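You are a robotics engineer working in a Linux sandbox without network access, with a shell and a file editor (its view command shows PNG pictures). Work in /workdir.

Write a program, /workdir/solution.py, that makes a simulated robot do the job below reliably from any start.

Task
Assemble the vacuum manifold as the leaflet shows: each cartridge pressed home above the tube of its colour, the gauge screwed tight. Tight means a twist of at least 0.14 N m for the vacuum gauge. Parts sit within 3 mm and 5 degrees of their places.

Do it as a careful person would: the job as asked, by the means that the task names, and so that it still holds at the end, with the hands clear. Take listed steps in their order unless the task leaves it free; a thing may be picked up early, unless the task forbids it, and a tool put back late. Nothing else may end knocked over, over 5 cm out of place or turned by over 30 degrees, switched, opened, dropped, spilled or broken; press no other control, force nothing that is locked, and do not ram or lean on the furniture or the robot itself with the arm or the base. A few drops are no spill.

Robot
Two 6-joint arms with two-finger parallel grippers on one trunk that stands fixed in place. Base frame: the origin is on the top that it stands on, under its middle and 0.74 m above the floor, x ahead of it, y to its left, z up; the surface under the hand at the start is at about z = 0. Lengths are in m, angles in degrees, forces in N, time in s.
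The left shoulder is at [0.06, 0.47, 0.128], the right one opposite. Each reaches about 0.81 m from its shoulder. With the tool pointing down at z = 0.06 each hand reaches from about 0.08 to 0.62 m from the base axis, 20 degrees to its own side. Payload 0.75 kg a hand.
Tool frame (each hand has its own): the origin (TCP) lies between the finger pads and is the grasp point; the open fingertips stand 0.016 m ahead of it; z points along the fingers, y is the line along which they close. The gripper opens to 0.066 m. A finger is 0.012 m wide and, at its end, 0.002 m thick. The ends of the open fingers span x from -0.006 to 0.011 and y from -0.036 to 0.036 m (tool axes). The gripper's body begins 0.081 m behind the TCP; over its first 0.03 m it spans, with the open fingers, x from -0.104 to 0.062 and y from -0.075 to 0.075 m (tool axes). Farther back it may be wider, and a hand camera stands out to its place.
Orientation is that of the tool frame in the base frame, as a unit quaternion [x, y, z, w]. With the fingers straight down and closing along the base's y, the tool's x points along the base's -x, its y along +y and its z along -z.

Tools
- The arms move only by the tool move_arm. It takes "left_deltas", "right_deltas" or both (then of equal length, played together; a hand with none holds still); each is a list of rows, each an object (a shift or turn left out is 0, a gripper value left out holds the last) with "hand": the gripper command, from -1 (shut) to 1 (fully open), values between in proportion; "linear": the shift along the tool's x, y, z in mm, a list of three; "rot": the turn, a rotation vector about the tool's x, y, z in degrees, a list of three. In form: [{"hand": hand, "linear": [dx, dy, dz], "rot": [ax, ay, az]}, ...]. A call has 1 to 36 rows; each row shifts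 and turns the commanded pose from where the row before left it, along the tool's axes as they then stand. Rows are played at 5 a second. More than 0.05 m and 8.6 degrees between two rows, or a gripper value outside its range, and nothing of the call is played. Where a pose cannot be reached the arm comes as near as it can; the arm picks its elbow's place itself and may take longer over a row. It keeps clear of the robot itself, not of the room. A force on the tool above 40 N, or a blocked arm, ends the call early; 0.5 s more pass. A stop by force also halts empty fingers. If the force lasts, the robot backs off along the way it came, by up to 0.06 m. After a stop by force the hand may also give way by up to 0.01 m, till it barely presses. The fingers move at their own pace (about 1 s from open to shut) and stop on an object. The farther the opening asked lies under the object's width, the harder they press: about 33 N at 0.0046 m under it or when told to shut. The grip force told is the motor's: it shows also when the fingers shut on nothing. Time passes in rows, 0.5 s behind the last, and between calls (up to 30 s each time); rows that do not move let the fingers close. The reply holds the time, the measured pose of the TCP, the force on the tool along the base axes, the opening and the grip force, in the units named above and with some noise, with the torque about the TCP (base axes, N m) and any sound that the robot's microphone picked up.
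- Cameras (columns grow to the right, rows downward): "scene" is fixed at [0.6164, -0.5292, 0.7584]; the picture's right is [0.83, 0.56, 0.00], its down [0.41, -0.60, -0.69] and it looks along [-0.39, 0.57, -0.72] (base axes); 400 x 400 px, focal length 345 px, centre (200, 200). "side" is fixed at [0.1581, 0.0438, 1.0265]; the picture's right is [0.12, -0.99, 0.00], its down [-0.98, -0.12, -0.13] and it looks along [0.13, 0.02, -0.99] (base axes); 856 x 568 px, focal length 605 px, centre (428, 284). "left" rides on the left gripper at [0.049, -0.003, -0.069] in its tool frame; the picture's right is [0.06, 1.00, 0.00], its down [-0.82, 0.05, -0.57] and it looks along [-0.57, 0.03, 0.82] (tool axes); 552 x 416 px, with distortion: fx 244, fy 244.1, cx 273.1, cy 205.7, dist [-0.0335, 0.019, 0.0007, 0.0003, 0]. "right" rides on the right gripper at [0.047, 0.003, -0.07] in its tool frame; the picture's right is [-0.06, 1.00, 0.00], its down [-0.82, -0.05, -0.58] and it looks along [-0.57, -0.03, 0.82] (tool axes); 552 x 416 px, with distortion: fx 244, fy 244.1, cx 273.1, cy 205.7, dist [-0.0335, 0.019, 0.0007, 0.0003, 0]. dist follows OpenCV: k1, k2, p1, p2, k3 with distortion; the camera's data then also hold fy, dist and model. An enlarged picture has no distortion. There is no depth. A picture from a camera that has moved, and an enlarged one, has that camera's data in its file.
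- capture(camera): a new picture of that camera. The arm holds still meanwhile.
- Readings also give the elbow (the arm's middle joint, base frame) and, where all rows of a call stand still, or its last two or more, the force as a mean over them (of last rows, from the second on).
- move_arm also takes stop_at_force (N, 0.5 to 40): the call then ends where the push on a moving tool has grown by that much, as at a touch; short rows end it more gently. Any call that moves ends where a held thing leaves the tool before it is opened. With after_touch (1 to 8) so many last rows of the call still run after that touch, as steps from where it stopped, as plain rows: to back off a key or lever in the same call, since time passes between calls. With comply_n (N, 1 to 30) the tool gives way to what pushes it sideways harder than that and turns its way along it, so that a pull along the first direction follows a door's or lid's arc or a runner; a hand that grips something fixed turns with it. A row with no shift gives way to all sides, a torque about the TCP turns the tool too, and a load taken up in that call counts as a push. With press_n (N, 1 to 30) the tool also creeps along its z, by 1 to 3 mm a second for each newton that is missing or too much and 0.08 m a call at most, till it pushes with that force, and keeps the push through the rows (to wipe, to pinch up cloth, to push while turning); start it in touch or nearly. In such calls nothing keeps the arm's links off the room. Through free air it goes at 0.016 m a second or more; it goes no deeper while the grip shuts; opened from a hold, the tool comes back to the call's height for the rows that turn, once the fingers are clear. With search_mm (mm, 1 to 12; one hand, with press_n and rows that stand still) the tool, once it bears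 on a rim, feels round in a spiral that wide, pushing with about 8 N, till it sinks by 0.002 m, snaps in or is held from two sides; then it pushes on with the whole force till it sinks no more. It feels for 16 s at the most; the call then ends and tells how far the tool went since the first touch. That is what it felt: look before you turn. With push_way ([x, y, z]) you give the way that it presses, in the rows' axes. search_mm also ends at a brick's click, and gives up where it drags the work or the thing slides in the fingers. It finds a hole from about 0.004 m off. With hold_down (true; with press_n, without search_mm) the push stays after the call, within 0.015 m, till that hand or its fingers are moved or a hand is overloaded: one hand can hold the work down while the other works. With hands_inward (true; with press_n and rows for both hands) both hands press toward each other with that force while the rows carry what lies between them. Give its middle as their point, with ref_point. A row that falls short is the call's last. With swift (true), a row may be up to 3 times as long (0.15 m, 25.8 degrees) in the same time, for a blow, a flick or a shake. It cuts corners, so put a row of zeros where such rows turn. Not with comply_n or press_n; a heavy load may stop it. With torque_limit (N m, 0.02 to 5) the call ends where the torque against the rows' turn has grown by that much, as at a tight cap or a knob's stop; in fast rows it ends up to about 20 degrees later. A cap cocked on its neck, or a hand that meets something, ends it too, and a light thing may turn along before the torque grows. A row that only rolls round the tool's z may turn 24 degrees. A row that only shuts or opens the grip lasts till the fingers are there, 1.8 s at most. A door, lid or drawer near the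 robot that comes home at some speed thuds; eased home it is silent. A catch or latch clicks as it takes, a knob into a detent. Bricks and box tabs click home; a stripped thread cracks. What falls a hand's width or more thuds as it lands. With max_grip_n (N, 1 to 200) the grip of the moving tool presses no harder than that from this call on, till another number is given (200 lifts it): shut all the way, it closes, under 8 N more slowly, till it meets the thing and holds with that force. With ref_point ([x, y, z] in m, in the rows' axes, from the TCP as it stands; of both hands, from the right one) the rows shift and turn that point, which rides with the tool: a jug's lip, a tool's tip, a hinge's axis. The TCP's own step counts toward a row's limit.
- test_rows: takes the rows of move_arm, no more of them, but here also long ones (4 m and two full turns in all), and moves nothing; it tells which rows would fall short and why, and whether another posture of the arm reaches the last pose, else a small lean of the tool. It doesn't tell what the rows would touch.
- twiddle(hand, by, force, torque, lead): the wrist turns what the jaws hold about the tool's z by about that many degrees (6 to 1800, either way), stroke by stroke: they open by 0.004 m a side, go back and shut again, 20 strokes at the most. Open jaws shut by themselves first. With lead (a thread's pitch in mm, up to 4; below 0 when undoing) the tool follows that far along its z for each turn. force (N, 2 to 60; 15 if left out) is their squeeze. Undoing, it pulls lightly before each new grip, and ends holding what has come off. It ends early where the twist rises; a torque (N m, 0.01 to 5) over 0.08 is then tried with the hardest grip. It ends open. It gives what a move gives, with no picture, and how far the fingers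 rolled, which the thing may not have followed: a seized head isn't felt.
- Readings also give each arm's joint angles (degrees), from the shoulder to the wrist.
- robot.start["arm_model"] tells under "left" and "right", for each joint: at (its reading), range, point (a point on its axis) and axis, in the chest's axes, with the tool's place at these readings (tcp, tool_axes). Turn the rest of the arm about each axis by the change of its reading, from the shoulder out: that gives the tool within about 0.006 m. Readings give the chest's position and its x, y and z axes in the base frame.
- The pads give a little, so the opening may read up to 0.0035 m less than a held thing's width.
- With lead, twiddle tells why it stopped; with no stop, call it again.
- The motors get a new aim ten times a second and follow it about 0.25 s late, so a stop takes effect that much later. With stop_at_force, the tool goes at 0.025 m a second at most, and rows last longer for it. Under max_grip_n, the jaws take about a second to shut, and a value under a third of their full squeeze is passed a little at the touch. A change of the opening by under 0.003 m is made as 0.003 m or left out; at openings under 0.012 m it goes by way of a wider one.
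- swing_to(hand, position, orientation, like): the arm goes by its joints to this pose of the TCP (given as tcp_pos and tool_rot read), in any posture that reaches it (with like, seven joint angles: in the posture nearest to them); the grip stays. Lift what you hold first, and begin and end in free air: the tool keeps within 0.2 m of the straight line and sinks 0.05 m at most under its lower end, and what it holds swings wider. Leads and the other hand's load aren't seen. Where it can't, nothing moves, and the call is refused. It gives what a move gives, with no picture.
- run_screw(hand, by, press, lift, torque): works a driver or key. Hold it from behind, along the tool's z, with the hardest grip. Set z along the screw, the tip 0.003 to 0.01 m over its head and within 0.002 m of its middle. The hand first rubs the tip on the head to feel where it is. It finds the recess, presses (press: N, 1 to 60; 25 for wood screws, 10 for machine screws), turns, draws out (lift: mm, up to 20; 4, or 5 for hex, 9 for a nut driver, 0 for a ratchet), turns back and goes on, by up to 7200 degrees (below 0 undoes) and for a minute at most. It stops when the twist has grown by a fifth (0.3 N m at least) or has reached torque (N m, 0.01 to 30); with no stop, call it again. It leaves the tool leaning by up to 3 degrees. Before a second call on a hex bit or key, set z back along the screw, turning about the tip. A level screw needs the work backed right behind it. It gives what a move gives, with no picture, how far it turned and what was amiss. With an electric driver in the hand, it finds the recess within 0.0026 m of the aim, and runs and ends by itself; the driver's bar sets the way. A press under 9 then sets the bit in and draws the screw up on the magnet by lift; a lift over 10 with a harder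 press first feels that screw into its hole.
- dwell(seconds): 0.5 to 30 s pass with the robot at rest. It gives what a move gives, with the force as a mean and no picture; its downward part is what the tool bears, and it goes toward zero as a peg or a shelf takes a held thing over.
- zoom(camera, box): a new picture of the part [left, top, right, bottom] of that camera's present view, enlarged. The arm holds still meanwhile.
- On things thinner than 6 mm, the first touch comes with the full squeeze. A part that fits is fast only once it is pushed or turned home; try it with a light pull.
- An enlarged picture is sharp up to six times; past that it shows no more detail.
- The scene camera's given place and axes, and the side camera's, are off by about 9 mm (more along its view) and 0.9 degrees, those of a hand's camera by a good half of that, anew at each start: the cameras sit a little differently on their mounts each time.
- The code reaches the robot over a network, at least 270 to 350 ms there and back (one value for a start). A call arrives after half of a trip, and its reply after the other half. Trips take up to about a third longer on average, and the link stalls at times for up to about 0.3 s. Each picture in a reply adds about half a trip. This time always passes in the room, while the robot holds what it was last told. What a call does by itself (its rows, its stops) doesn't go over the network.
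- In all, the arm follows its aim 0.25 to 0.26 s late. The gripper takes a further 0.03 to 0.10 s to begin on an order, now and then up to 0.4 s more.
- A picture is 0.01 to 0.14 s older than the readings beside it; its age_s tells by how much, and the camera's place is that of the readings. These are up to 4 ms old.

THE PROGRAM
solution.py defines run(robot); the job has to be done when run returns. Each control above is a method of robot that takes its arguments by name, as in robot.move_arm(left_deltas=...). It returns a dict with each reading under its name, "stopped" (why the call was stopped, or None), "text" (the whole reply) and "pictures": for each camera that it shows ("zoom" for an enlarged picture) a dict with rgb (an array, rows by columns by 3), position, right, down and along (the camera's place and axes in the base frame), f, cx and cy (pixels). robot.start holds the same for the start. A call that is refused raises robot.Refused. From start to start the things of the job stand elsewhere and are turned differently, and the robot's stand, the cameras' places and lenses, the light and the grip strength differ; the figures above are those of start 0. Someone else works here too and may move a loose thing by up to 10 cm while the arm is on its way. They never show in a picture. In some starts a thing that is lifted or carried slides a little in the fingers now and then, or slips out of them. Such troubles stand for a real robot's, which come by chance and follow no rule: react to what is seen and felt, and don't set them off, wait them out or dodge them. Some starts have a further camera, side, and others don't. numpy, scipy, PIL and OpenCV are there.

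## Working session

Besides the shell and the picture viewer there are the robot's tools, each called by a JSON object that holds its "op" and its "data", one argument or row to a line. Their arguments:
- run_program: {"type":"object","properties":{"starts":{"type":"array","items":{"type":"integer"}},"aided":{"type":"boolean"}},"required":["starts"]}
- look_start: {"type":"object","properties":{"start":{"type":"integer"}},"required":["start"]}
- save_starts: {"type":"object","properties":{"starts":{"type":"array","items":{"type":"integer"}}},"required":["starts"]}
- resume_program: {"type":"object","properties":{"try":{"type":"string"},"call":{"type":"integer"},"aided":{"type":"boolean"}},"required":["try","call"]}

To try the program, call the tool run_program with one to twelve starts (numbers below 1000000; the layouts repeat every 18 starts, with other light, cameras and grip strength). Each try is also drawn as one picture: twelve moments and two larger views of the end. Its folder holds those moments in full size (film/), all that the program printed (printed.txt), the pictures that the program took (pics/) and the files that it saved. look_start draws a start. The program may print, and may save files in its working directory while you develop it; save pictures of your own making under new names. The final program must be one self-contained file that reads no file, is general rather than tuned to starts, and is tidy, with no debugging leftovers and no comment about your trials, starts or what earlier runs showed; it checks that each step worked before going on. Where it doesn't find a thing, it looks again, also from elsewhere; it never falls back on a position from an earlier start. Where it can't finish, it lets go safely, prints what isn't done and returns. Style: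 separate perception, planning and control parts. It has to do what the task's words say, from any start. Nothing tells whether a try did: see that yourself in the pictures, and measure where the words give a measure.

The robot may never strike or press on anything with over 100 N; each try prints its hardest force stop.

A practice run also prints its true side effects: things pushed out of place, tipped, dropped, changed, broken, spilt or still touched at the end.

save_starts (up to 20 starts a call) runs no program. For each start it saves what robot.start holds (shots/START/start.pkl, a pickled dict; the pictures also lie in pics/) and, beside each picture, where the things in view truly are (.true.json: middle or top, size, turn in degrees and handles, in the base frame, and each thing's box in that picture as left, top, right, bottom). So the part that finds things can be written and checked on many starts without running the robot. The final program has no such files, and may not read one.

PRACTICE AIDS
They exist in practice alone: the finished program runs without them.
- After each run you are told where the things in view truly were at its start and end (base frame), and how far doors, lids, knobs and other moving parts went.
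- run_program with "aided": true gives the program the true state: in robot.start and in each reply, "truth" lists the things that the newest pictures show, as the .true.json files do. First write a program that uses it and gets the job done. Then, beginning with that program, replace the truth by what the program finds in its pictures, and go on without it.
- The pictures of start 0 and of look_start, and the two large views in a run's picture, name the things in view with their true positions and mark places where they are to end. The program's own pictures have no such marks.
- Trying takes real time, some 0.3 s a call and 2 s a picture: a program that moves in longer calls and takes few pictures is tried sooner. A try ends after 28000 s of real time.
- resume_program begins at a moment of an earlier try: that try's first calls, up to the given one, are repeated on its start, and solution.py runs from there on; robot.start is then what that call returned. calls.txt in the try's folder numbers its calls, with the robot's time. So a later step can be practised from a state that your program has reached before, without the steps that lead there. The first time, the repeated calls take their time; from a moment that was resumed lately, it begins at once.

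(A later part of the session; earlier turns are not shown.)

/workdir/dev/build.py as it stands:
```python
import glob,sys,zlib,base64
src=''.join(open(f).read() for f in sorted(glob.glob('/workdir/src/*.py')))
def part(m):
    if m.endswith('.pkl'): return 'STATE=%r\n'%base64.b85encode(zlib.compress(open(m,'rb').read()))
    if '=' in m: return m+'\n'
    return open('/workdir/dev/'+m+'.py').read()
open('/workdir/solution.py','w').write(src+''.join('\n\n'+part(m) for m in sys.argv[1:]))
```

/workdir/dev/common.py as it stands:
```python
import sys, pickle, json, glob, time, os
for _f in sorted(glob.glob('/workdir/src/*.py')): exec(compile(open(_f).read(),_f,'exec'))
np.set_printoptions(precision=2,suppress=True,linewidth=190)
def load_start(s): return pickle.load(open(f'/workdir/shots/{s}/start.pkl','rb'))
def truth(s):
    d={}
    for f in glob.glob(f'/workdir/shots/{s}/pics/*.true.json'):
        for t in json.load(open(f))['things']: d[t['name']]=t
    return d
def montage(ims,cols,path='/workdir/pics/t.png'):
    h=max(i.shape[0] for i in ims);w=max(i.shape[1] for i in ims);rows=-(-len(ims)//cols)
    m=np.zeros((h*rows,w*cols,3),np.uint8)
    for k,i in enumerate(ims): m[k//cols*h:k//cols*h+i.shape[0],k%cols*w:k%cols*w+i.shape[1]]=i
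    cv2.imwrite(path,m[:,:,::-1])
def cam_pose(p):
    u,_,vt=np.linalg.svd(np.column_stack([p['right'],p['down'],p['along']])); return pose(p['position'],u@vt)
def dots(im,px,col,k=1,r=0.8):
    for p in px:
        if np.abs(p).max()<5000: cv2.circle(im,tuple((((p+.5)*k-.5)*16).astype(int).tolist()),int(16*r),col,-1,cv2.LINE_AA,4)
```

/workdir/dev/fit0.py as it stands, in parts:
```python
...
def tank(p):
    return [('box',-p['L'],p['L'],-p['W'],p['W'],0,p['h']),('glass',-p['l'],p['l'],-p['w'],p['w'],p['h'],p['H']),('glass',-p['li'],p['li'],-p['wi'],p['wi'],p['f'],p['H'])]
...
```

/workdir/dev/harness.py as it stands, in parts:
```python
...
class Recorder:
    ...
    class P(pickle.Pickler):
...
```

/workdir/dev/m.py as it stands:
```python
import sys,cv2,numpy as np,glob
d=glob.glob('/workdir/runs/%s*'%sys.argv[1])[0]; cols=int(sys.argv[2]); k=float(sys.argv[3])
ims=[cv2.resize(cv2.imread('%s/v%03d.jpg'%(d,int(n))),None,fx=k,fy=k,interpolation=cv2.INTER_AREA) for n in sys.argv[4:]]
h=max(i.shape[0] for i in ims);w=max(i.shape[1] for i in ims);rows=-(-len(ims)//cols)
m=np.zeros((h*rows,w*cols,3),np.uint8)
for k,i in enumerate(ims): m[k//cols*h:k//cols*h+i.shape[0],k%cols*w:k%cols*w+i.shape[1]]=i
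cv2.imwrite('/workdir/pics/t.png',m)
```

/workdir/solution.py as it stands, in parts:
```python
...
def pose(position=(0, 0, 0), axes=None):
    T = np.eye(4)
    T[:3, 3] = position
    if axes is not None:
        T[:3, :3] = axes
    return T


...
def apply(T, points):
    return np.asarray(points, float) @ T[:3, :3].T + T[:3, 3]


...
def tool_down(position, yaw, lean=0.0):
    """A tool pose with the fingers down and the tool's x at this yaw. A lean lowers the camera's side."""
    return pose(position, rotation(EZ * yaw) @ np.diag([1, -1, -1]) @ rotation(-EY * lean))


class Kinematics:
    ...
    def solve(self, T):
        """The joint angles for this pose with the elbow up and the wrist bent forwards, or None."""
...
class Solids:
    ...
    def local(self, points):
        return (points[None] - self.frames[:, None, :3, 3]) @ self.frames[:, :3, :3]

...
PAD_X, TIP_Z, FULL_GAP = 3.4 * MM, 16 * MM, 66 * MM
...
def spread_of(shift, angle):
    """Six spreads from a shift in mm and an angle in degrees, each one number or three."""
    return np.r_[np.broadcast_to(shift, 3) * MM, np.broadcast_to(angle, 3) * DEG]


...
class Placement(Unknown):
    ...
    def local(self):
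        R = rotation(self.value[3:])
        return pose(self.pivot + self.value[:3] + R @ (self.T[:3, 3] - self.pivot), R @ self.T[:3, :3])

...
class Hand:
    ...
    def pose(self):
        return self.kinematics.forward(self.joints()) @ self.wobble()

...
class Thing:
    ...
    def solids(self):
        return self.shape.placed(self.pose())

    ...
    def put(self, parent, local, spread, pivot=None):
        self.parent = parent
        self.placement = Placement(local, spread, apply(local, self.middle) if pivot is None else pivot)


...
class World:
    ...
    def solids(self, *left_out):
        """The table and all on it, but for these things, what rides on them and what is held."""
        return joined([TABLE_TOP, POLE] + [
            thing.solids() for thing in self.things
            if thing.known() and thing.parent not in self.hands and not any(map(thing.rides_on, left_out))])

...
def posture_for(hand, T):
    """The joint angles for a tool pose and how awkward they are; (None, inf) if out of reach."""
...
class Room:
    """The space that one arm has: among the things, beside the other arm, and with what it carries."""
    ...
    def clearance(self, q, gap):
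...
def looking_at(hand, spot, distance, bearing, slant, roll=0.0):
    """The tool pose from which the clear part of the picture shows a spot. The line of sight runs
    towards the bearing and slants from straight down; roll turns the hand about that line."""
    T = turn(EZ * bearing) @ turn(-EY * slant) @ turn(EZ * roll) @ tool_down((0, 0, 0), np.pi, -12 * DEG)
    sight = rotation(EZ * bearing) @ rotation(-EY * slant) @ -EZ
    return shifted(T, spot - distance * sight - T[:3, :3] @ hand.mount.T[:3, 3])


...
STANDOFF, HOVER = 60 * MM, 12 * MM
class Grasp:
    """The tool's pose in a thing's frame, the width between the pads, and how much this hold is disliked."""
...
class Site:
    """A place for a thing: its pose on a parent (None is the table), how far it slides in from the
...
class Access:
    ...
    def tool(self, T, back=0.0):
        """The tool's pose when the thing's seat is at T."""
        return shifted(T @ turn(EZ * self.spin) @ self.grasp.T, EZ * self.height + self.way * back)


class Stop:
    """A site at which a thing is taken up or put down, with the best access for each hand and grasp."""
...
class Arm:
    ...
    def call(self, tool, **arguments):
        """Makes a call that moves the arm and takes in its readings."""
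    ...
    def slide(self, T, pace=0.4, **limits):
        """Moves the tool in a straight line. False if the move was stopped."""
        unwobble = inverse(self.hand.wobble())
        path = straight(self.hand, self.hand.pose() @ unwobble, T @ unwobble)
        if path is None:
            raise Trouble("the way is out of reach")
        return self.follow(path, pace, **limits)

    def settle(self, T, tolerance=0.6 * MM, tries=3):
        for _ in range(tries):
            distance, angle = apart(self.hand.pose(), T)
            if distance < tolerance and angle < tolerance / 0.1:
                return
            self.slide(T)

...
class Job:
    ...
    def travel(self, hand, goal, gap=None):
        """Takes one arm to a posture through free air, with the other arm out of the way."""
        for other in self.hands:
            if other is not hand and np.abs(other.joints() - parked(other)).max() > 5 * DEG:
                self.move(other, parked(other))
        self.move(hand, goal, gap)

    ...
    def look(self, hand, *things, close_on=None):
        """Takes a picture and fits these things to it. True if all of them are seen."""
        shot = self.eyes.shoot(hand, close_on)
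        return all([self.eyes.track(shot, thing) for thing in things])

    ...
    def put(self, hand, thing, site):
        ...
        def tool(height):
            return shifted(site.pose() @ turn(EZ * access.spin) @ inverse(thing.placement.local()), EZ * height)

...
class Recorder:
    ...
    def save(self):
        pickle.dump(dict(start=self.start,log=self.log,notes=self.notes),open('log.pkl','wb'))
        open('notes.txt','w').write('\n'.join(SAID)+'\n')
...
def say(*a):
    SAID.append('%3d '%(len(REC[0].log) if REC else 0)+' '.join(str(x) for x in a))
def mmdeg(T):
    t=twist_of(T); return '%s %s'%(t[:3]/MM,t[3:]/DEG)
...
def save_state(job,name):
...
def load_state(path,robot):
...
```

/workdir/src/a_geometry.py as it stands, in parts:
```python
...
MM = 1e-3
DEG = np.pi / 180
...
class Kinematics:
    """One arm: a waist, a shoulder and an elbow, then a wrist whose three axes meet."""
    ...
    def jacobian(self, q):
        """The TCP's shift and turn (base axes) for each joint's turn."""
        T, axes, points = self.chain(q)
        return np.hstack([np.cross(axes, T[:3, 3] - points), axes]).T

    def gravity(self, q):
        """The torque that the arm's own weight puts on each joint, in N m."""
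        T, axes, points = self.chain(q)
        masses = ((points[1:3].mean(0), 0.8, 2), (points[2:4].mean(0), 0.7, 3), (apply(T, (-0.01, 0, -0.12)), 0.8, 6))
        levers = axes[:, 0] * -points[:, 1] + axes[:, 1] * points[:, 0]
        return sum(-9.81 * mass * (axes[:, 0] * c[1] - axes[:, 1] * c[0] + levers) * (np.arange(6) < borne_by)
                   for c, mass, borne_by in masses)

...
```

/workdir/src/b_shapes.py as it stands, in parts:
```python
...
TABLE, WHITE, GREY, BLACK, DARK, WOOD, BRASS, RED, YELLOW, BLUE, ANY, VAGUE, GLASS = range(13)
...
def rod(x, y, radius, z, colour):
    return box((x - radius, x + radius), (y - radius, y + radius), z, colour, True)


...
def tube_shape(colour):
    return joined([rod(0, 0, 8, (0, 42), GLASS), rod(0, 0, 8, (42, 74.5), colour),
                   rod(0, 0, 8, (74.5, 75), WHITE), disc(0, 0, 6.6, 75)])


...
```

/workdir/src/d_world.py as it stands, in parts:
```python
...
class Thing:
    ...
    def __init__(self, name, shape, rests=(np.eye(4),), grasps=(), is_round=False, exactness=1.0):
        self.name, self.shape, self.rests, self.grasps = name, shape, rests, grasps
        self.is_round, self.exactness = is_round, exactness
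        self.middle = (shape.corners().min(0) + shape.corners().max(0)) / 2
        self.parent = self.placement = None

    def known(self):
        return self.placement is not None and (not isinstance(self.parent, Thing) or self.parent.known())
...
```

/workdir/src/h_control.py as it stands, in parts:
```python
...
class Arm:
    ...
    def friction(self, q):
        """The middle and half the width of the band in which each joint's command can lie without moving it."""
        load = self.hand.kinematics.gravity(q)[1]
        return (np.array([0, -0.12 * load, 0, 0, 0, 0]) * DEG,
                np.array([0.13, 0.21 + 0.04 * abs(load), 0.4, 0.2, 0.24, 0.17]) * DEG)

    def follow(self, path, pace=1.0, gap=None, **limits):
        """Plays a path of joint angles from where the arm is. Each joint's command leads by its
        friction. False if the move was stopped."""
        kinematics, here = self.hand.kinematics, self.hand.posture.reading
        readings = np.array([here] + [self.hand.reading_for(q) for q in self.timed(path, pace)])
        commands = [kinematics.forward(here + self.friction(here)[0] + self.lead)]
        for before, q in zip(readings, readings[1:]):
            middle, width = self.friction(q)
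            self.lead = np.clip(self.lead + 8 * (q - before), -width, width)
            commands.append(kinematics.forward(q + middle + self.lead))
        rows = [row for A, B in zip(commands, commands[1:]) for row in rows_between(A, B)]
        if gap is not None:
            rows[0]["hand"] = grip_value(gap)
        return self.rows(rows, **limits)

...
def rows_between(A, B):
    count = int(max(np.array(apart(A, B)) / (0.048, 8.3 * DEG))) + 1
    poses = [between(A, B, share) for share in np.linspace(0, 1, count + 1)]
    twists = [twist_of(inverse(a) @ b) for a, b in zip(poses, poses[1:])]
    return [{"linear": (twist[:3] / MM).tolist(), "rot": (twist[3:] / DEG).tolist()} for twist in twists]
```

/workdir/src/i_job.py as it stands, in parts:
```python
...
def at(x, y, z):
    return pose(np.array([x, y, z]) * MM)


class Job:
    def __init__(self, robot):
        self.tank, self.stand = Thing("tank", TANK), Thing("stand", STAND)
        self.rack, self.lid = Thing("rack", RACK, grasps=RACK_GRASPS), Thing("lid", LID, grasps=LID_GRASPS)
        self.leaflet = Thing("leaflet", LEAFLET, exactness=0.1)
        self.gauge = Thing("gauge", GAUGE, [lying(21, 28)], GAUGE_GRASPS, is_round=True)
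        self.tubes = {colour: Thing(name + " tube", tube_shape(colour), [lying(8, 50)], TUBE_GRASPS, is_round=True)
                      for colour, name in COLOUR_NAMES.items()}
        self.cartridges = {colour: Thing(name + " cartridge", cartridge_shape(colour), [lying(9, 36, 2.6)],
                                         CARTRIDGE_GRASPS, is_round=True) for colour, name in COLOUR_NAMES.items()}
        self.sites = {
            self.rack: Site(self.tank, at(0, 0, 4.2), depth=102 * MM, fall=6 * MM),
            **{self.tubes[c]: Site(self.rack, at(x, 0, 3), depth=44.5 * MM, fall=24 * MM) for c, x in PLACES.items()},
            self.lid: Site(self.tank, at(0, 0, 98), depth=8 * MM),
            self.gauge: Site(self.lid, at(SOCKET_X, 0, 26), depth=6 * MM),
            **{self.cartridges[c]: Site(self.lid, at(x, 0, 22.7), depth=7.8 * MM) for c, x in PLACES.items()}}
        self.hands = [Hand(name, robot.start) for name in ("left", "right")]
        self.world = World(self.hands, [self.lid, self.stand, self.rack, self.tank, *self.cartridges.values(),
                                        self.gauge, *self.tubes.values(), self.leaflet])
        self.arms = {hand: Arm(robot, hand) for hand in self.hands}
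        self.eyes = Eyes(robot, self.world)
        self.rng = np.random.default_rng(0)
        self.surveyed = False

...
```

View /workdir/pics/t.png

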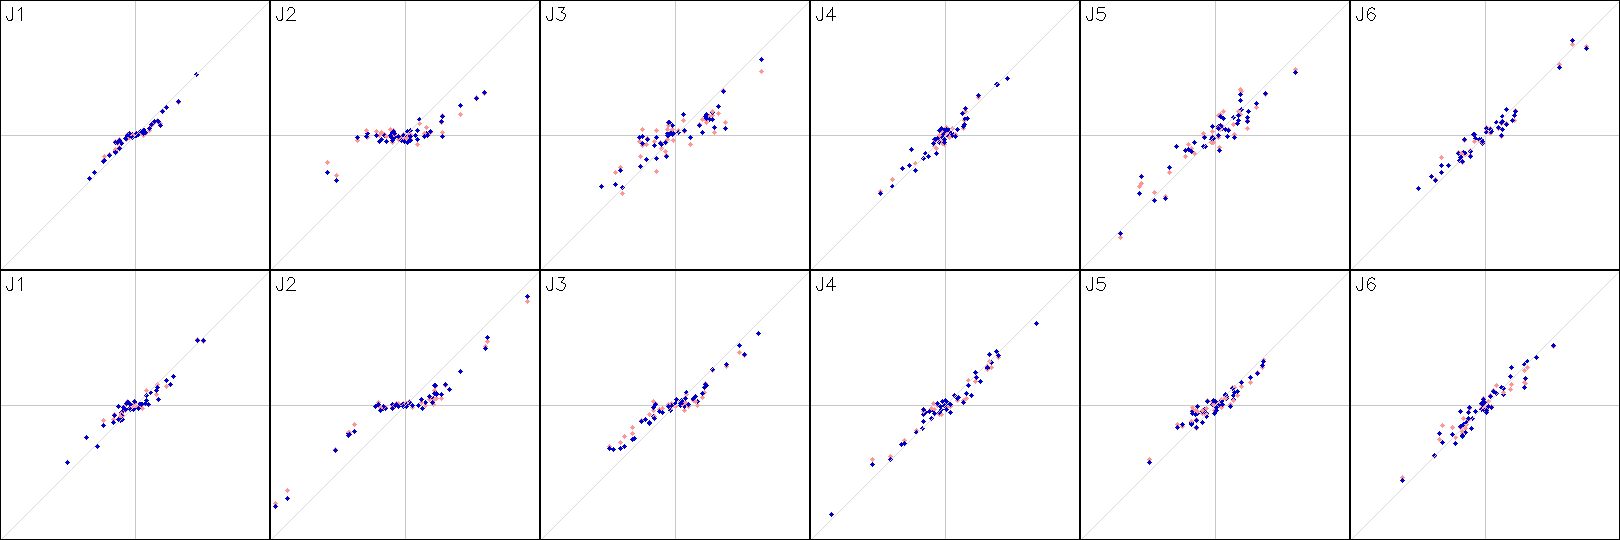

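```bash
cd /workdir && cat > dev/j6.py <<'E'
exec(open('/workdir/dev/common.py').read())
from scipy.optimize import least_squares
d=pickle.load(open(glob.glob('/workdir/runs/%s*'%sys.argv[1])[0]+'/log.pkl','rb')); st=d['start']
K=Kinematics(st['arm_model']['left'],np.array(st['chest position']))
N=[n for n in d['notes'] if n[0]=='fr']
for spot in sorted({n[1] for n in N}):
    M=[n for n in N if n[1]==spot]; c=np.array([n[2] for n in M])/DEG; q=np.array([n[3][-1] for n in M])/DEG; q0=np.array([n[3][0] for n in M])/DEG
    R=np.zeros((len(M),6)); P=[]
    def sim(p,j):
        x=q[0,j]; out=[]
        for k in range(len(M)):
            u=c[k,j]+p[0]; x=np.clip(x,u-p[1],u+p[1]); x+=p[2]*(u-x); out.append(x)
        return np.array(out)
    for j in range(6):
        r=least_squares(lambda p:sim(p,j)-q[:,j],[(q-c)[:,j].mean(),.3,0.02]); R[:,j]=-r.fun; P.append(r.x)
    print(spot,'g',K.gravity(c[0]*DEG)); print('m,w,leak\n',np.array(P).T,'\n res sd',R.std(0))
    J=K.jacobian(c[0]*DEG); X=R@J.T*DEG; print(' cart sd',X[:,:3].std(0)/MM,X[:,3:].std(0)/DEG,' lag1',[round(np.corrcoef(X[1:,i],X[:-1,i])[0,1],2) for i in range(6)])
    dc=np.diff(c,axis=0)@J.T*DEG; print(' corr with last step',[round(np.corrcoef(X[1:,i],dc[:,i])[0,1],2) for i in range(6)])
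    print(np.corrcoef(R.T)); print(' creep cart',((q-q0)@J.T*DEG)[:,:3].std(0)/MM)
E
python3 dev/j6.py 014
```

```text
(0.24, 0.0, 0.2) g [ 0.    7.29  3.41 -0.03  0.06  0.  ]
m,w,leak
 [[ 0.01  0.66  0.32  0.14 -0.15 -0.58]
 [ 0.22  0.88  0.76  0.29  0.43  0.46]
 [ 0.36  0.17  0.45  0.7   0.57  0.65]] 
 res sd [0.07 0.13 0.26 0.13 0.23 0.13]
 cart sd [0.58 0.64 1.09] [0.21 0.13 0.13]  lag1 [np.float64(0.29), np.float64(0.38), np.float64(0.26), np.float64(0.3), np.float64(0.08), np.float64(0.22)]
 corr with last step [np.float64(0.01), np.float64(0.38), np.float64(0.2), np.float64(0.27), np.float64(0.27), np.float64(-0.02)]
[[ 1.    0.16 -0.3  -0.36  0.27  0.2 ]
 [ 0.16  1.   -0.63  0.02  0.6   0.  ]
 [-0.3  -0.63  1.    0.08 -0.7  -0.19]
 [-0.36  0.02  0.08  1.   -0.23  0.08]
 [ 0.27  0.6  -0.7  -0.23  1.    0.08]
 [ 0.2   0.   -0.19  0.08  0.08  1.  ]]
 creep cart [0.2  0.25 0.4 ]
(0.3, 0.25, 0.2) g [0.   3.82 3.45 0.01 0.08 0.  ]
m,w,leak
 [[-0.28 -0.59  0.64  0.12 -0.45 -0.08]
 [ 0.12  0.53  0.31  0.24  0.56  1.7 ]
 [-0.19  0.06  0.16  0.5   0.64  0.9 ]] 
 res sd [0.11 0.08 0.11 0.12 0.12 0.16]
 cart sd [0.63 0.43 0.47] [0.11 0.14 0.16]  lag1 [np.float64(0.32), np.float64(0.09), np.float64(0.4), np.float64(0.36), np.float64(0.45), np.float64(0.02)]
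 corr with last step [np.float64(-0.21), np.float64(0.21), np.float64(0.03), np.float64(-0.14), np.float64(-0.15), np.float64(0.02)]
[[ 1.   -0.19  0.4  -0.42 -0.21  0.32]
 [-0.19  1.   -0.6   0.02  0.35  0.14]
 [ 0.4  -0.6   1.    0.1  -0.47 -0.07]
 [-0.42  0.02  0.1   1.    0.12 -0.65]
 [-0.21  0.35 -0.47  0.12  1.   -0.1 ]
 [ 0.32  0.14 -0.07 -0.65 -0.1   1.  ]]
 creep cart [0.27 0.26 0.36]
```

```bash
cd /workdir && python3 dev/m.py 013 2 0.75 55 63 69 76
```

```text
(no output)
```

View /workdir/pics/t.png

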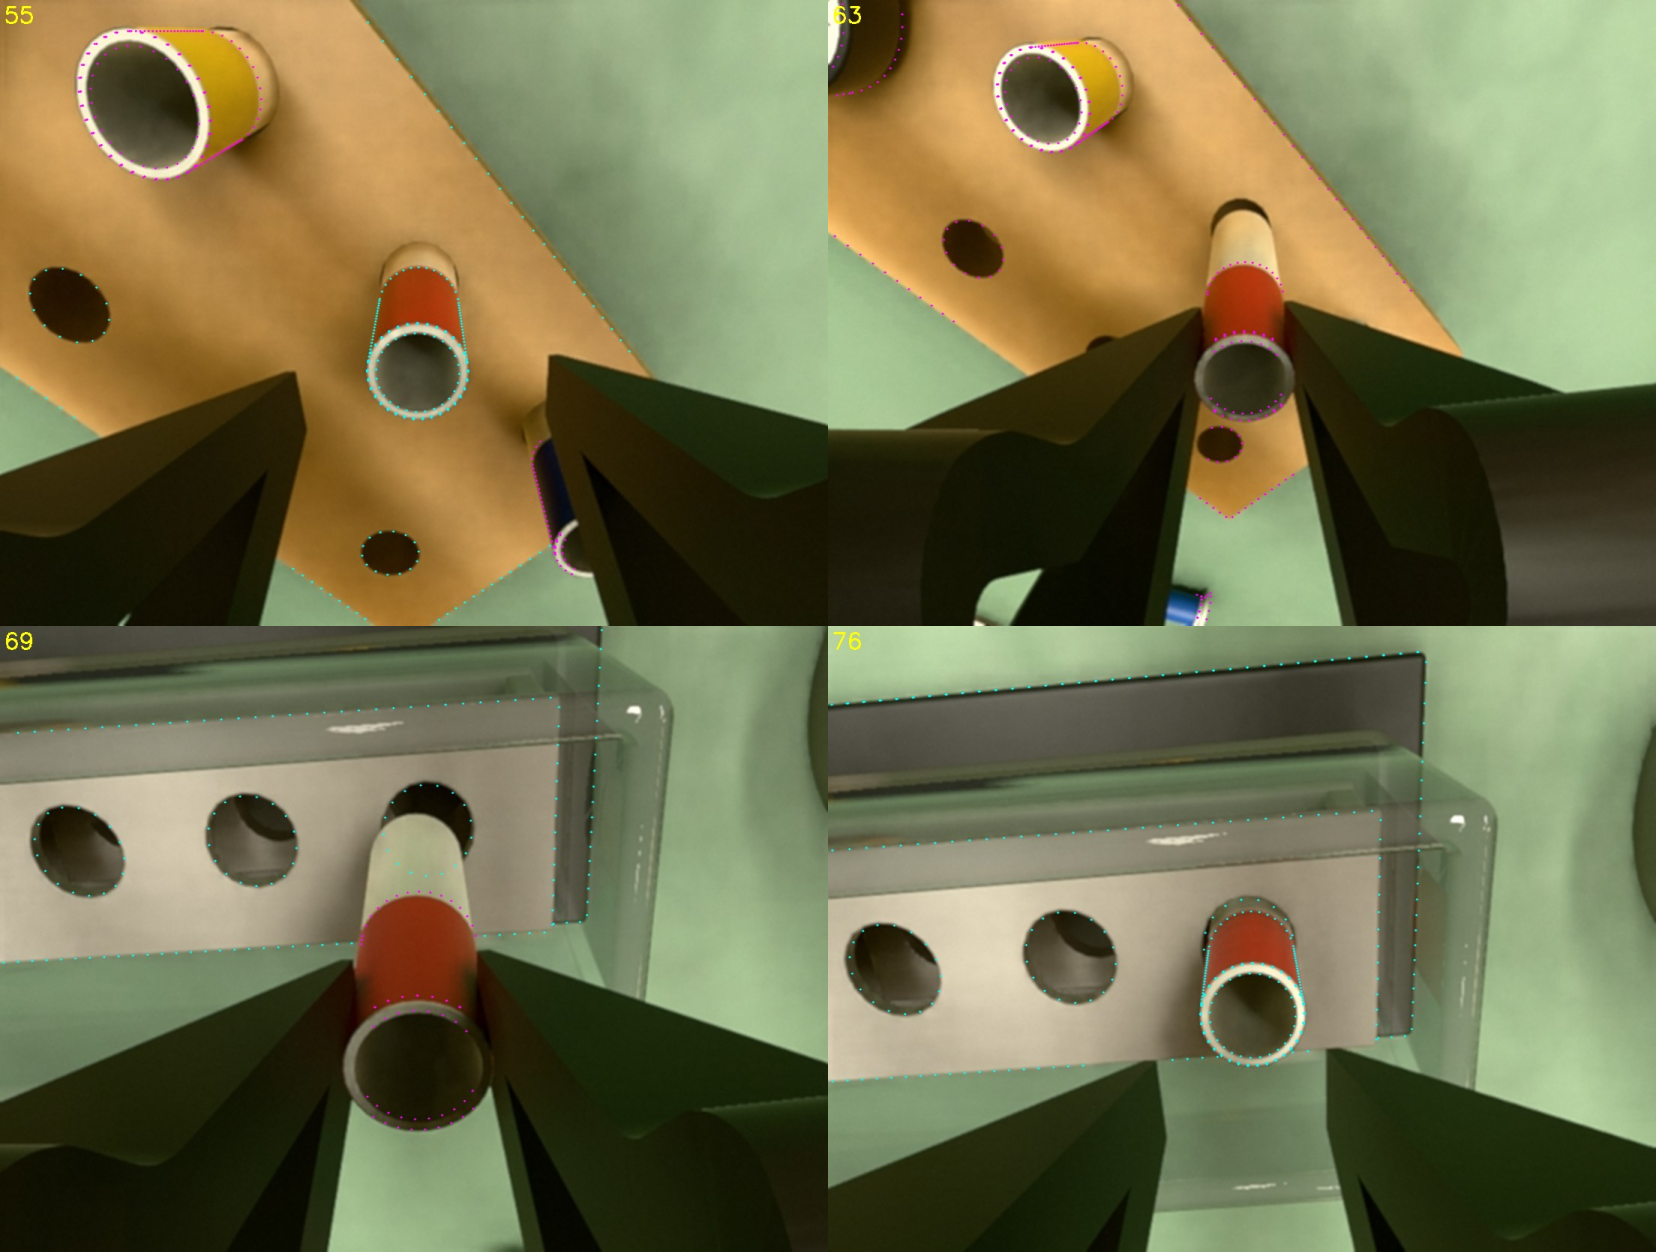

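```bash
cd /workdir && python3 - <<'E'
p='/workdir/src/h_control.py'
s=open(p).read()
s=s.replace('''np.array([0.13, 0.21 + 0.04 * abs(load), 0.4, 0.2, 0.24, 0.17]) * DEG)''','''np.array([0.12, 0.1 + 0.08 * abs(load), 0.3, 0.13, 0.2, 0.12]) * DEG)''')
s=s.replace('''        rows = [row for A, B in zip(commands, commands[1:]) for row in rows_between(A, B)]
''','''        rows = [row for A, B in zip(commands, commands[1:]) for row in rows_between(A, B)] + [{}, {}]
''')
open(p,'w').write(s)
p='/workdir/src/b_shapes.py'
s=open(p).read()
s=s.replace("rod(0, 0, 8, (0, 42), GLASS)","rod(0, 0, 8, (0, 42), WHITE)")
open(p,'w').write(s)
p='/workdir/src/i_job.py'
s=open(p).read()
s=s.replace("at(0, 0, 4.2), depth=102 * MM","at(0, 0, 14.3), depth=92 * MM").replace("at(x, 0, 3), depth=44.5 * MM","at(x, 0, 5), depth=42.5 * MM")
open(p,'w').write(s)
p='/workdir/src/d_world.py'
s=open(p).read()
s=s.replace('''        self.parent = self.placement = None

    def known''','''        self.parent = self.placement = self.width = None

    def known''')
open(p,'w').write(s)
E
python3 dev/build.py harness main_a UPTO=6
```

```text
(no output)
```

{"op": "run_program", "data": {
  "starts": [4],
  "aided": true
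}}

```text
start 4: the program ran to its end; ended at 351 s after 163 calls; force stops 0; side effects: none; picture: runs/015_start4/film.png
truly, at the start (base frame, m): manifold tank middle [0.22, -0.005, 0.053], turned -5.0 degrees; collection rack middle [0.268, 0.396, 0.042], turned 36.0 degrees; manifold lid middle [0.112, 0.268, 0.016], turned 93.0 degrees; red collection tube middle [0.265, -0.225, 0.042], turned -90.0 degrees; yellow collection tube middle [0.265, -0.275, 0.042], turned -90.0 degrees; blue collection tube middle [0.265, -0.175, 0.042], turned -90.0 degrees; vacuum gauge middle [0.295, -0.33, 0.04], turned -90.0 degrees; red cartridge middle [0.102, -0.263, 0.009], turned 122.0 degrees; yellow cartridge middle [0.36, 0.116, 0.009], turned -30.0 degrees; blue cartridge middle [0.442, -0.121, 0.009], turned -65.0 degrees; cartridge stand middle [0.295, -0.255, 0.016], turned -90.0 degrees; leaflet middle [0.615, -0.055, 0.133], turned -85.0 degrees
truly, at the end (base frame, m): manifold tank middle [0.22, -0.005, 0.053], turned -5.0 degrees; collection rack middle [0.21, -0.004, 0.056], turned -5.0 degrees; manifold lid middle [0.21, -0.005, 0.116], turned -5.0 degrees; red collection tube middle [0.142, 0.003, 0.057], turned -51.0 degrees; yellow collection tube middle [0.176, -0.001, 0.057], turned -64.0 degrees; blue collection tube middle [0.21, -0.004, 0.057], turned -65.0 degrees; vacuum gauge middle [0.279, -0.01, 0.145], turned -52.0 degrees; red cartridge middle [0.102, -0.263, 0.009], turned 122.0 degrees; yellow cartridge middle [0.36, 0.116, 0.009], turned -30.0 degrees; blue cartridge middle [0.442, -0.121, 0.009], turned -65.0 degrees; cartridge stand middle [0.295, -0.256, 0.016], turned -90.0 degrees; leaflet middle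 [0.615, -0.055, 0.133], turned -85.0 degrees; top plate middle [0.275, 0.865, 0.014], turned -84.0 degrees
```

```bash
cd /workdir && cut -c1-110 runs/015_start4/notes.txt | awk '$1>=38 && $1<=70 || $1>=115'; ls runs/015_start4/v*| tr '\n' ' ' | sed 's/runs.015_start4.//g'
```

```text
 38   slide 3: off [ 1.7 -1.1 -3.3] 0.4° F [  7.2 -19.9   5. ]
 39   slide 4: off [ 0.  -0.4 -0.2] 0.5° F [  7.7 -18.2   4.2]
 40   slide 2: off [-0.3  0.   0.6] 0.2° F [  8.6 -19.    4. ]
 41   see tank q0.62 n119 moved [ 0.  -0.4  0.2] [-0.1 -0.  -0.1]
 41   see rack q0.61 n141 moved [-0.  0. -0.] [0. 0. 0.]
 42   slide 3: off [ 0.6  0.3 -0.3] 0.3° F [  7.2 -18.1   3.6]
 43   slide 1: off [-0.3  0.3  0.2] 0.2° F [ 1.4 -3.9  1. ]
 44   slide 98: off [ 0.9 -0.4  3.4] 0.4° F [ 1.2 -1.1  2.4]
 44   seat off [ 1.4 -0.3  0.2] [-0.2 -0.3 -0.3] h 0.0
 45   grip 44 -> 44.1 0.1
 46   slide 60: off [ 0.4  0.7 -0.9] 0.6° F [ 1.2 -3.1 -4.1]
 47   see tank q0.60 n152 moved [-0.3 -0.3  0.1] [0. 0. 0.]
 47   see rack q0.70 n246 moved [ 1.7 -0.6 -3.8] [ 1.9  0.5 -0.2]
 47 STATE rack
 47 take red tube  t=123
 50   see stand q0.65 n159 moved [ 0.2 -0.6 -0.6] [-0.  -0.1  0. ]
 50   see red tube q0.54 n90 moved [ 0.4 -0.   1.2] [ 0.6 -0.7 -0. ]
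 51   slide 36: off [-0.5  0.9 -0.1] 0.4° F [0.5 0.4 4.2]
 52   see stand q0.91 n82 moved [ 0.2 -0.  -0.1] [-0.1  0.1 -0. ]
 52   see red tube q0.73 n179 moved [-0.   0.2  0.6] [ 0.6 -0.3  0. ]
 53   slide 4: off [ 0.3 -0.1 -0.1] 0.2° F [2.2 3.8 2.7]
 54   slide 18: off [-0.3 -0.1  0.3] 0.6° F [0.7 0.5 5. ]
 55   grip 0 -> 14.8 33.8
 56   slide 39: off [ 0.2 -1.1 -1.8] 0.6° F [ 0.9  2.  -6.8]
 57   MISS red tube q0.30 n124 moved [0. 0. 0.] [0. 0. 0.]
 57 put right red tube  t=146
 59   see tank q0.62 n146 moved [-1.3  0.3  0.2] [ 0.   0.1 -0. ]
 59   see rack q0.75 n227 moved [-0.6 -0.3  0.4] [ 0.5 -0.3 -0. ]
 59   MISS red tube q0.31 n93 moved [0. 0. 0.] [0. 0. 0.]
 60   slide 7: off [-0.   0.2  1.4] 0.2° F [0.1 7.  4.6]
 61   slide 51: off [ 0.3  0.2 -1.6] 0.3° F [-0.1  0.9  4.4]
 62   see tank q0.51 n22 moved [-0.1  0.  -0. ] [-0.  0. -0.]
 62   see rack q0.66 n116 moved [-0.3 -0.4  0. ] [-0.3 -0.  -0. ]
 62   MISS red tube q0.42 n155 moved [0. 0. 0.] [0. 0. 0.]
 63   slide 2: off [ 1.3 -0.7 -0.2] 0.2° F [ -1.2 -12.3  -3.1]
 64   slide 1: off [ 0.1  1.1 -0.5] 0.2° F [-0.5 -6.1 -1.4]
 65   slide 1: off [-0.2  0.1 -2.4] 0.4° F [ 2.7 16.1  1.2]
 66   slide 46: off [-0.2  2.2 12.3] 1.2° F [-0.1  3.  18.2]
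 66   seat off [-3.3  2.4  9.1] [ 0.9  0.9 -0.3] h 0.0
 67   grip 20 -> 19.8 0.0
 68   slide 60: off [-0.4 -1.5 -4. ] 0.6° F [ 0.   2.5 -5.2]
 69   see tank q0.67 n97 moved [ 0.1  0.3 -0.2] [ 0.  -0.1  0. ]
 69   see rack q0.62 n121 moved [-0.1  0.  -0. ] [-0.3  0.  -0.1]
 69   see red tube q0.55 n173 moved [-0.5  0.6  4.9] [-0.1 -0.4  0. ]
 69 STATE red_tube
 69 take yellow tube  t=169
115   slide 60: off [ 0.1  0.  -2.2] 0.3° F [ 0.2  1.  -6.2]
116   see tank q0.94 n82 moved [-0.  -0.5  0.1] [-0.1 -0.   0. ]
116   see rack q0.52 n171 moved [ 0.6  0.1 -0.2] [-0.2  0.  -0. ]
116   see blue tube q0.51 n175 moved [0.  0.3 5. ] [ 0.3 -0.5 -0. ]
116 STATE blue_tube
116 take lid  t=259
119   see lid q0.72 n188 moved [-1.2 -3.3  0.4] [-0.3  0.  -0. ]
120   slide 38: off [-3.  -0.3 -2.4] 0.6° F [ 0.5 -0.9  4.7]
121   see lid q0.72 n181 moved [ 0.  -0.3 -0.5] [-0.1  0.1 -0. ]
122   slide 4: off [ 1.  -0.6 -0.2] 0.2° F [-0.3 -0.1  5.5]
123   slide 1: off [ 0.2  1.2 -0.6] 0.1° F [ 1.2 -6.9 -2.9]
124   slide 1: off [0.2 0.5 0.4] 0.2° F [-0.5  3.6 -3.1]
125   slide 18: off [-0.4 -1.2  0.7] 0.4° F [ 0.2 -0.9  5.8]
126   slide 1: off [-0.6  1.  -1. ] 0.5° F [-0.4  0.2  2.5]
127   grip 0 -> 57.4 32.7
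128   slide 32: off [ 0.5  0.3 -1.5] 0.6° F [ 1.3 -2.7 -8.9]
129   see lid q0.66 n168 moved [ 0.1 -0.7 -0.2] [-0.7  0.3  0.4]
129 put left lid  t=286
131   MISS tank nofit moved [0. 0. 0.] [0. 0. 0.]
131   see lid q0.57 n169 moved [ 0.  -0.1  0.1] [0.2 0.1 0.1]
132   slide 6: off [ 0.3 -0.6 -0.1] 0.2° F [  3.8 -11.8  -0.6]
133   slide 2: off [ 0.3 -0.2 -2.6] 0.2° F [  4.7 -15.9  -1. ]
134   MISS tank nofit moved [0. 0. 0.] [0. 0. 0.]
134   see lid q0.57 n168 moved [-0. -0. -0.] [-0. -0.  0.]
135   slide 14: off [-0.6 -0.1  5.1] 0.5° F [-0.6  2.4  2.2]
135   seat off [-0.6 -0.4  2.1] [-0.5 -0.  -0.1] h 0.0
136   grip 66 -> 66.1 0.2
137   slide 60: off [-0.3  0.3 -2.3] 0.2° F [ 1.4 -1.5 -2. ]
138   MISS tank nofit moved [0. 0. 0.] [0. 0. 0.]
138   see lid q0.66 n186 moved [-0.2  0.1  0.5] [-0.2  0.7 -0.1]
138 STATE lid
138 take gauge  t=302
141   see stand q0.82 n111 moved [ 0.1 -0.4  0.1] [ 0.1 -0.   0. ]
141   see gauge q0.53 n86 moved [ 0.5  0.3 -0.8] [ 0.9 -1.1  0. ]
142   slide 39: off [-0.7 -0.1 -0.2] 0.2° F [0.4 1.  5. ]
143   see stand q0.86 n65 moved [ 0.4 -0.1 -0.5] [ 0.1 -0.  -0.1]
143   see gauge q0.57 n195 moved [ 0.  -0.1 -0.1] [-0.6  0.8  0. ]
144   slide 5: off [-1.2 -0.   0.6] 0.3° F [-5.  -3.2  1.2]
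145   slide 1: off [-0.3 -0.1 -1.2] 0.6° F [-5.2 -2.6 -0.7]
146   slide 1: off [ 1.  -0.2  0.1] 0.4° F [ 4.7  3.2 -1.8]
147   slide 18: off [-0.5  2.1  1.1] 0.2° F [0.  0.3 4.2]
148   slide 2: off [ 0.7 -1.7 -0.4] 0.2° F [1.3 1.2 3.6]
149   grip 0 -> 40.3 33.4
150   slide 24: off [-1.1 -1.4 -2. ] 0.5° F [ 0.1  0.8 -6.5]
151   see gauge q0.54 n131 moved [ 0.5  0.2 -0.7] [0.1 0.5 0. ]
151 put right gauge  t=330
153   see tank q0.68 n31 moved [0.2 0.3 0.3] [ 0.1  0.  -0.1]
153   see lid q0.60 n147 moved [ 0.3 -0.8  1.1] [ 0.1 -0.2  0.1]
153   see gauge q0.74 n106 moved [ 0.  -0.1 -7.2] [ 0.9 -0.5 -0. ]
154   slide 4: off [1.3 0.8 0.4] 0.2° F [ -5.9 -14.9  -6.4]
155   slide 3: off [-0.8  0.9 -2.8] 0.4° F [ 6.3 14.9  2.2]
156   see tank q0.65 n26 moved [-0.3  0.3  0.3] [ 0.1  0.1 -0.1]
156   see lid q0.58 n64 moved [ 0.2 -0.3  0.4] [-0.  0. -0.]
156   see gauge q0.66 n147 moved [-0.1 -0.1  0.2] [-0.4  0.1  0. ]
157   slide 2: off [ 1.1  0.  -0.4] 0.2° F [ 8.2 18.9  4.3]
158   slide 1: off [ 0.1 -2.5  0.2] 0.6° F [ 3.9  9.2 -0.6]
159   slide 2: off [-0.1  2.1  0.4] 1.0° F [-0.9 -0.6  0.4]
160   slide 13: off [-0.1  0.1  3.2] 0.2° F [ 0.  -0.1  4.3]
160   seat off [-0.   0.1  0.2] [ 0.2 -0.1 -0.1] h 0.0
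161   grip 56 -> 55.9 0.1
162   slide 60: off [ 0.6 -1.  -0.5] 0.3° F [ -7.8 -15.4  -8.8]
163   see tank q0.57 n30 moved [-0.  -0.4  0.2] [-0.1  0.  -0. ]
163   see lid q0.57 n63 moved [ 0.1 -0.4  0.1] [ 0.1 -0.  -0. ]
163   see gauge q0.82 n196 moved [-0.   0.5 -0.6] [ 0.1 -0.6  0. ]
163 STATE gauge
v027.jpg v029.jpg v035.jpg v037.jpg v041.jpg v047.jpg v050.jpg v052.jpg v057.jpg v059.jpg v062.jpg v069.jpg v071.jpg v073.jpg v080.jpg v082.jpg v085.jpg v092.jpg v094.jpg v096.jpg v104.jpg v106.jpg v109.jpg v116.jpg v119.jpg v121.jpg v129.jpg v131.jpg v134.jpg v138.jpg v141.jpg v143.jpg v151.jpg v153.jpg v156.jpg v163.jpg 
```

```bash
cd /workdir && python3 dev/m.py 015 3 0.55 121 131 143 151 156 163
```

```text
(no output)
```

View /workdir/pics/t.png

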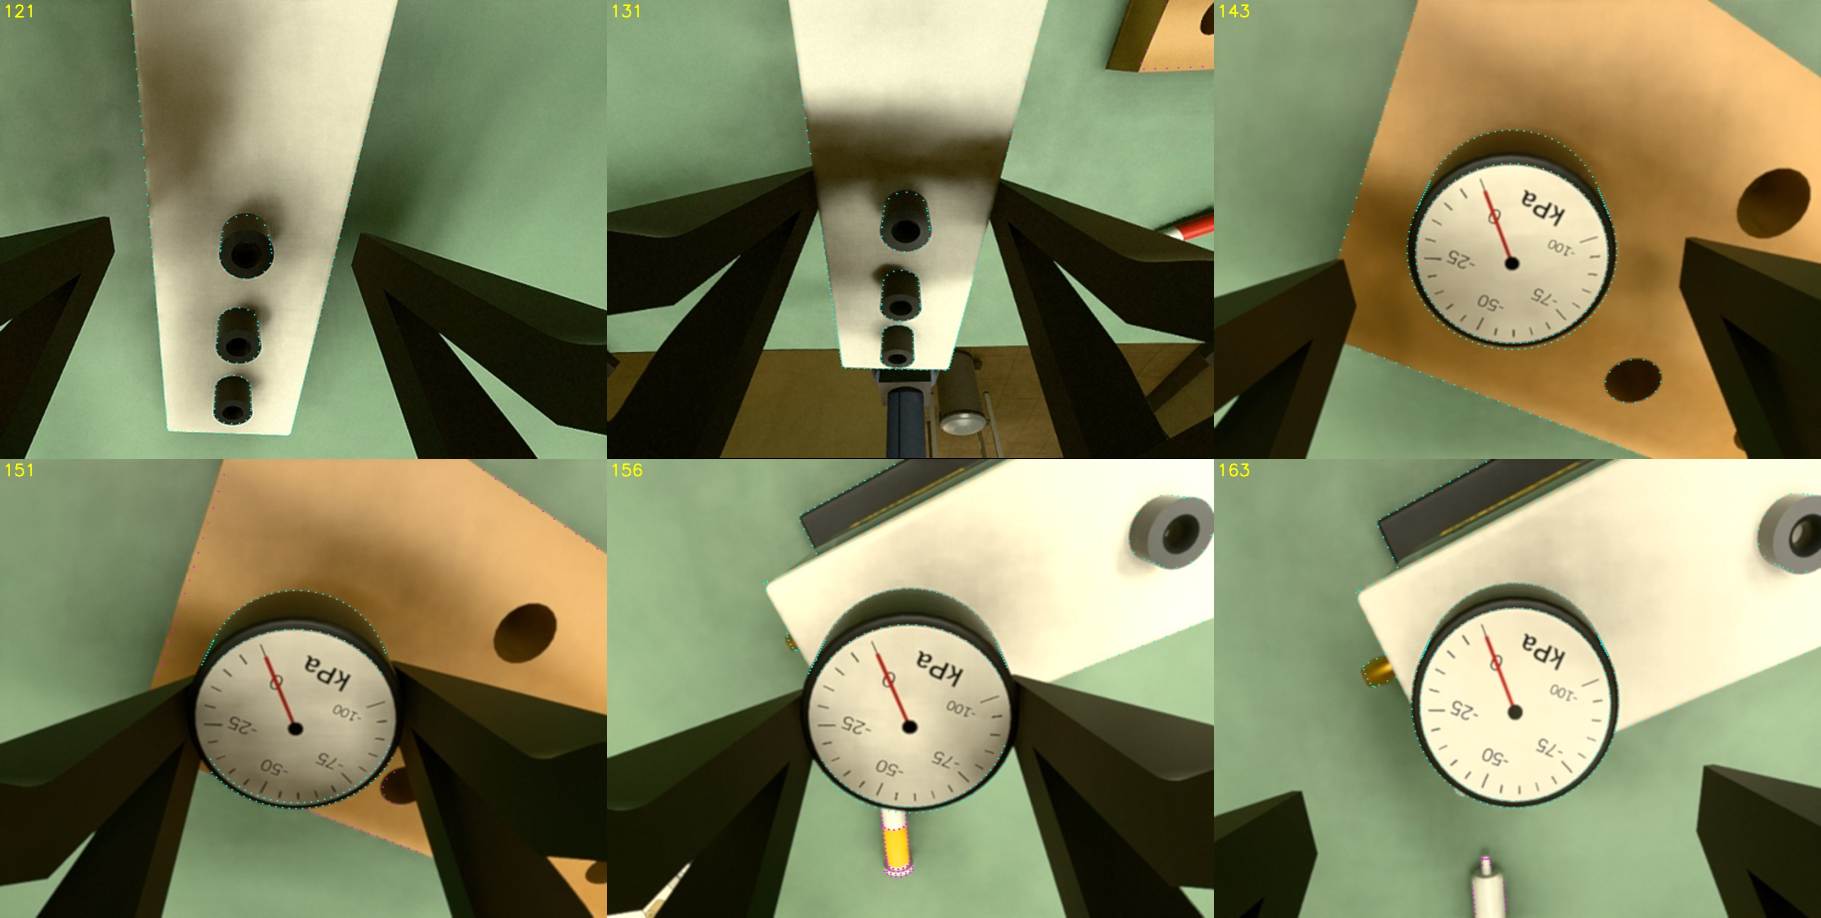

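```bash
cd /workdir && cat > dev/exp_g.py <<'E'
def oblique(job,hand,spot,bearing,slant,dist,things,solids):
    best=(9e9,None)
    room=Room(job.world,hand,job.world.solids(),other_parked=True)
    for roll in range(-180,180,15):
        q,c=posture_for(hand,looking_at(hand,spot,dist,bearing*DEG,slant*DEG,roll*DEG))
        if c<best[0] and room.clearance(q,FULL_GAP)>0.02: best=c,q
    if best[1] is None: say('no view',bearing,slant); return
    job.travel(hand,best[1],FULL_GAP); job.look(hand,*things,close_on=solids)
def run(robot):
    rec=Recorder(robot); REC.append(rec)
    try:
        job=load_state(STATE,rec); L,R=job.hands; g=job.gauge; arm=job.arms[R]
        asm=[job.tank,job.lid,job.rack,g]; so=job.tank.solids()+job.lid.solids()+g.solids()
        oblique(job,R,apply(job.tank.pose(),(0,0,.07)),85,72,.27,asm,so)
        oblique(job,R,apply(job.tank.pose(),(0.07,0,.12)),85,78,.2,asm,g.solids()+job.lid.solids()[2:3])
        oblique(job,R,apply(job.tank.pose(),(0.05,0,.07)),125,60,.25,asm,so)
        grasp=Grasp(tool_down((0,0,.029),0)@pose((0,0,6*MM-TIP_Z)),.042)
        access=Stop(job.world,g,Site(g.parent,g.placement.local()),True).access(R,grasp)
        job.travel(R,R.kinematics.solve(access.tool(g.pose(),STANDOFF)),access.opening); job.look(R,job.lid,g)
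        arm.slide(access.tool(g.pose(),.02)); job.look(R,job.lid,g,close_on=g.solids()); arm.slide(access.tool(g.pose())); arm.settle(access.tool(g.pose()))
        save_state(job,'at_gauge')
        for k in range(4):
            r=arm.call('twiddle',hand='right',by=360,force=15,torque=0.2,lead=1.5)
            say([l for l in r['text'].split('\n') if not l.startswith(('left','chest'))])
            g.put(job.lid,g.placement.local(),spread_of((1,1,3),2)); job.look(R,job.tank,job.lid,g,close_on=g.solids())
            say('gauge on lid',mmdeg(g.placement.local()),[t for t in rec.log[-1][2].get('truth',[]) if 'gauge' in t['name'] or 'tank' in t['name']])
            if r['stopped']: break
    except Exception: say(traceback.format_exc())
    rec.save()
E
python3 dev/build.py harness runs/015_start4/state_gauge.pkl exp_g; ls -la solution.py; tail -3 runs/015_start4/calls.txt
```

```text
-rw-r--r-- 1 agent agent 1179459 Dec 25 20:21 solution.py
161 347.9 s move_arm
162 350.8 s move_arm
163 351.1 s zoom
```

{"op": "resume_program", "data": {
  "try": "015_start4",
  "call": 163,
  "aided": true
}}

```text
start 4: the program ran to its end; ended at 412 s after 16 calls; force stops 0; side effects: vacuum gauge is still touched; picture: runs/016_start4/film.png
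truly, at the start (base frame, m): manifold tank middle [0.22, -0.005, 0.053], turned -5.0 degrees; collection rack middle [0.268, 0.396, 0.042], turned 36.0 degrees; manifold lid middle [0.112, 0.268, 0.016], turned 93.0 degrees; red collection tube middle [0.265, -0.225, 0.042], turned -90.0 degrees; yellow collection tube middle [0.265, -0.275, 0.042], turned -90.0 degrees; blue collection tube middle [0.265, -0.175, 0.042], turned -90.0 degrees; vacuum gauge middle [0.295, -0.33, 0.04], turned -90.0 degrees; red cartridge middle [0.102, -0.263, 0.009], turned 122.0 degrees; yellow cartridge middle [0.36, 0.116, 0.009], turned -30.0 degrees; blue cartridge middle [0.442, -0.121, 0.009], turned -65.0 degrees; cartridge stand middle [0.295, -0.255, 0.016], turned -90.0 degrees; leaflet middle [0.615, -0.055, 0.133], turned -85.0 degrees
truly, at the end (base frame, m): manifold tank middle [0.22, -0.005, 0.053], turned -5.0 degrees; collection rack middle [0.21, -0.004, 0.056], turned -5.0 degrees; manifold lid middle [0.21, -0.005, 0.116], turned -5.0 degrees; red collection tube middle [0.142, 0.003, 0.057], turned -51.0 degrees; yellow collection tube middle [0.176, -0.001, 0.057], turned -64.0 degrees; blue collection tube middle [0.21, -0.004, 0.057], turned -65.0 degrees; vacuum gauge middle [0.279, -0.01, 0.144], turned 158.0 degrees; red cartridge middle [0.102, -0.263, 0.009], turned 122.0 degrees; yellow cartridge middle [0.36, 0.116, 0.009], turned -30.0 degrees; blue cartridge middle [0.442, -0.121, 0.009], turned -65.0 degrees; cartridge stand middle [0.295, -0.256, 0.016], turned -90.0 degrees; leaflet middle [0.615, -0.055, 0.133], turned -85.0 degrees; top plate middle [0.275, 0.865, 0.014], turned -84.0 degrees
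```

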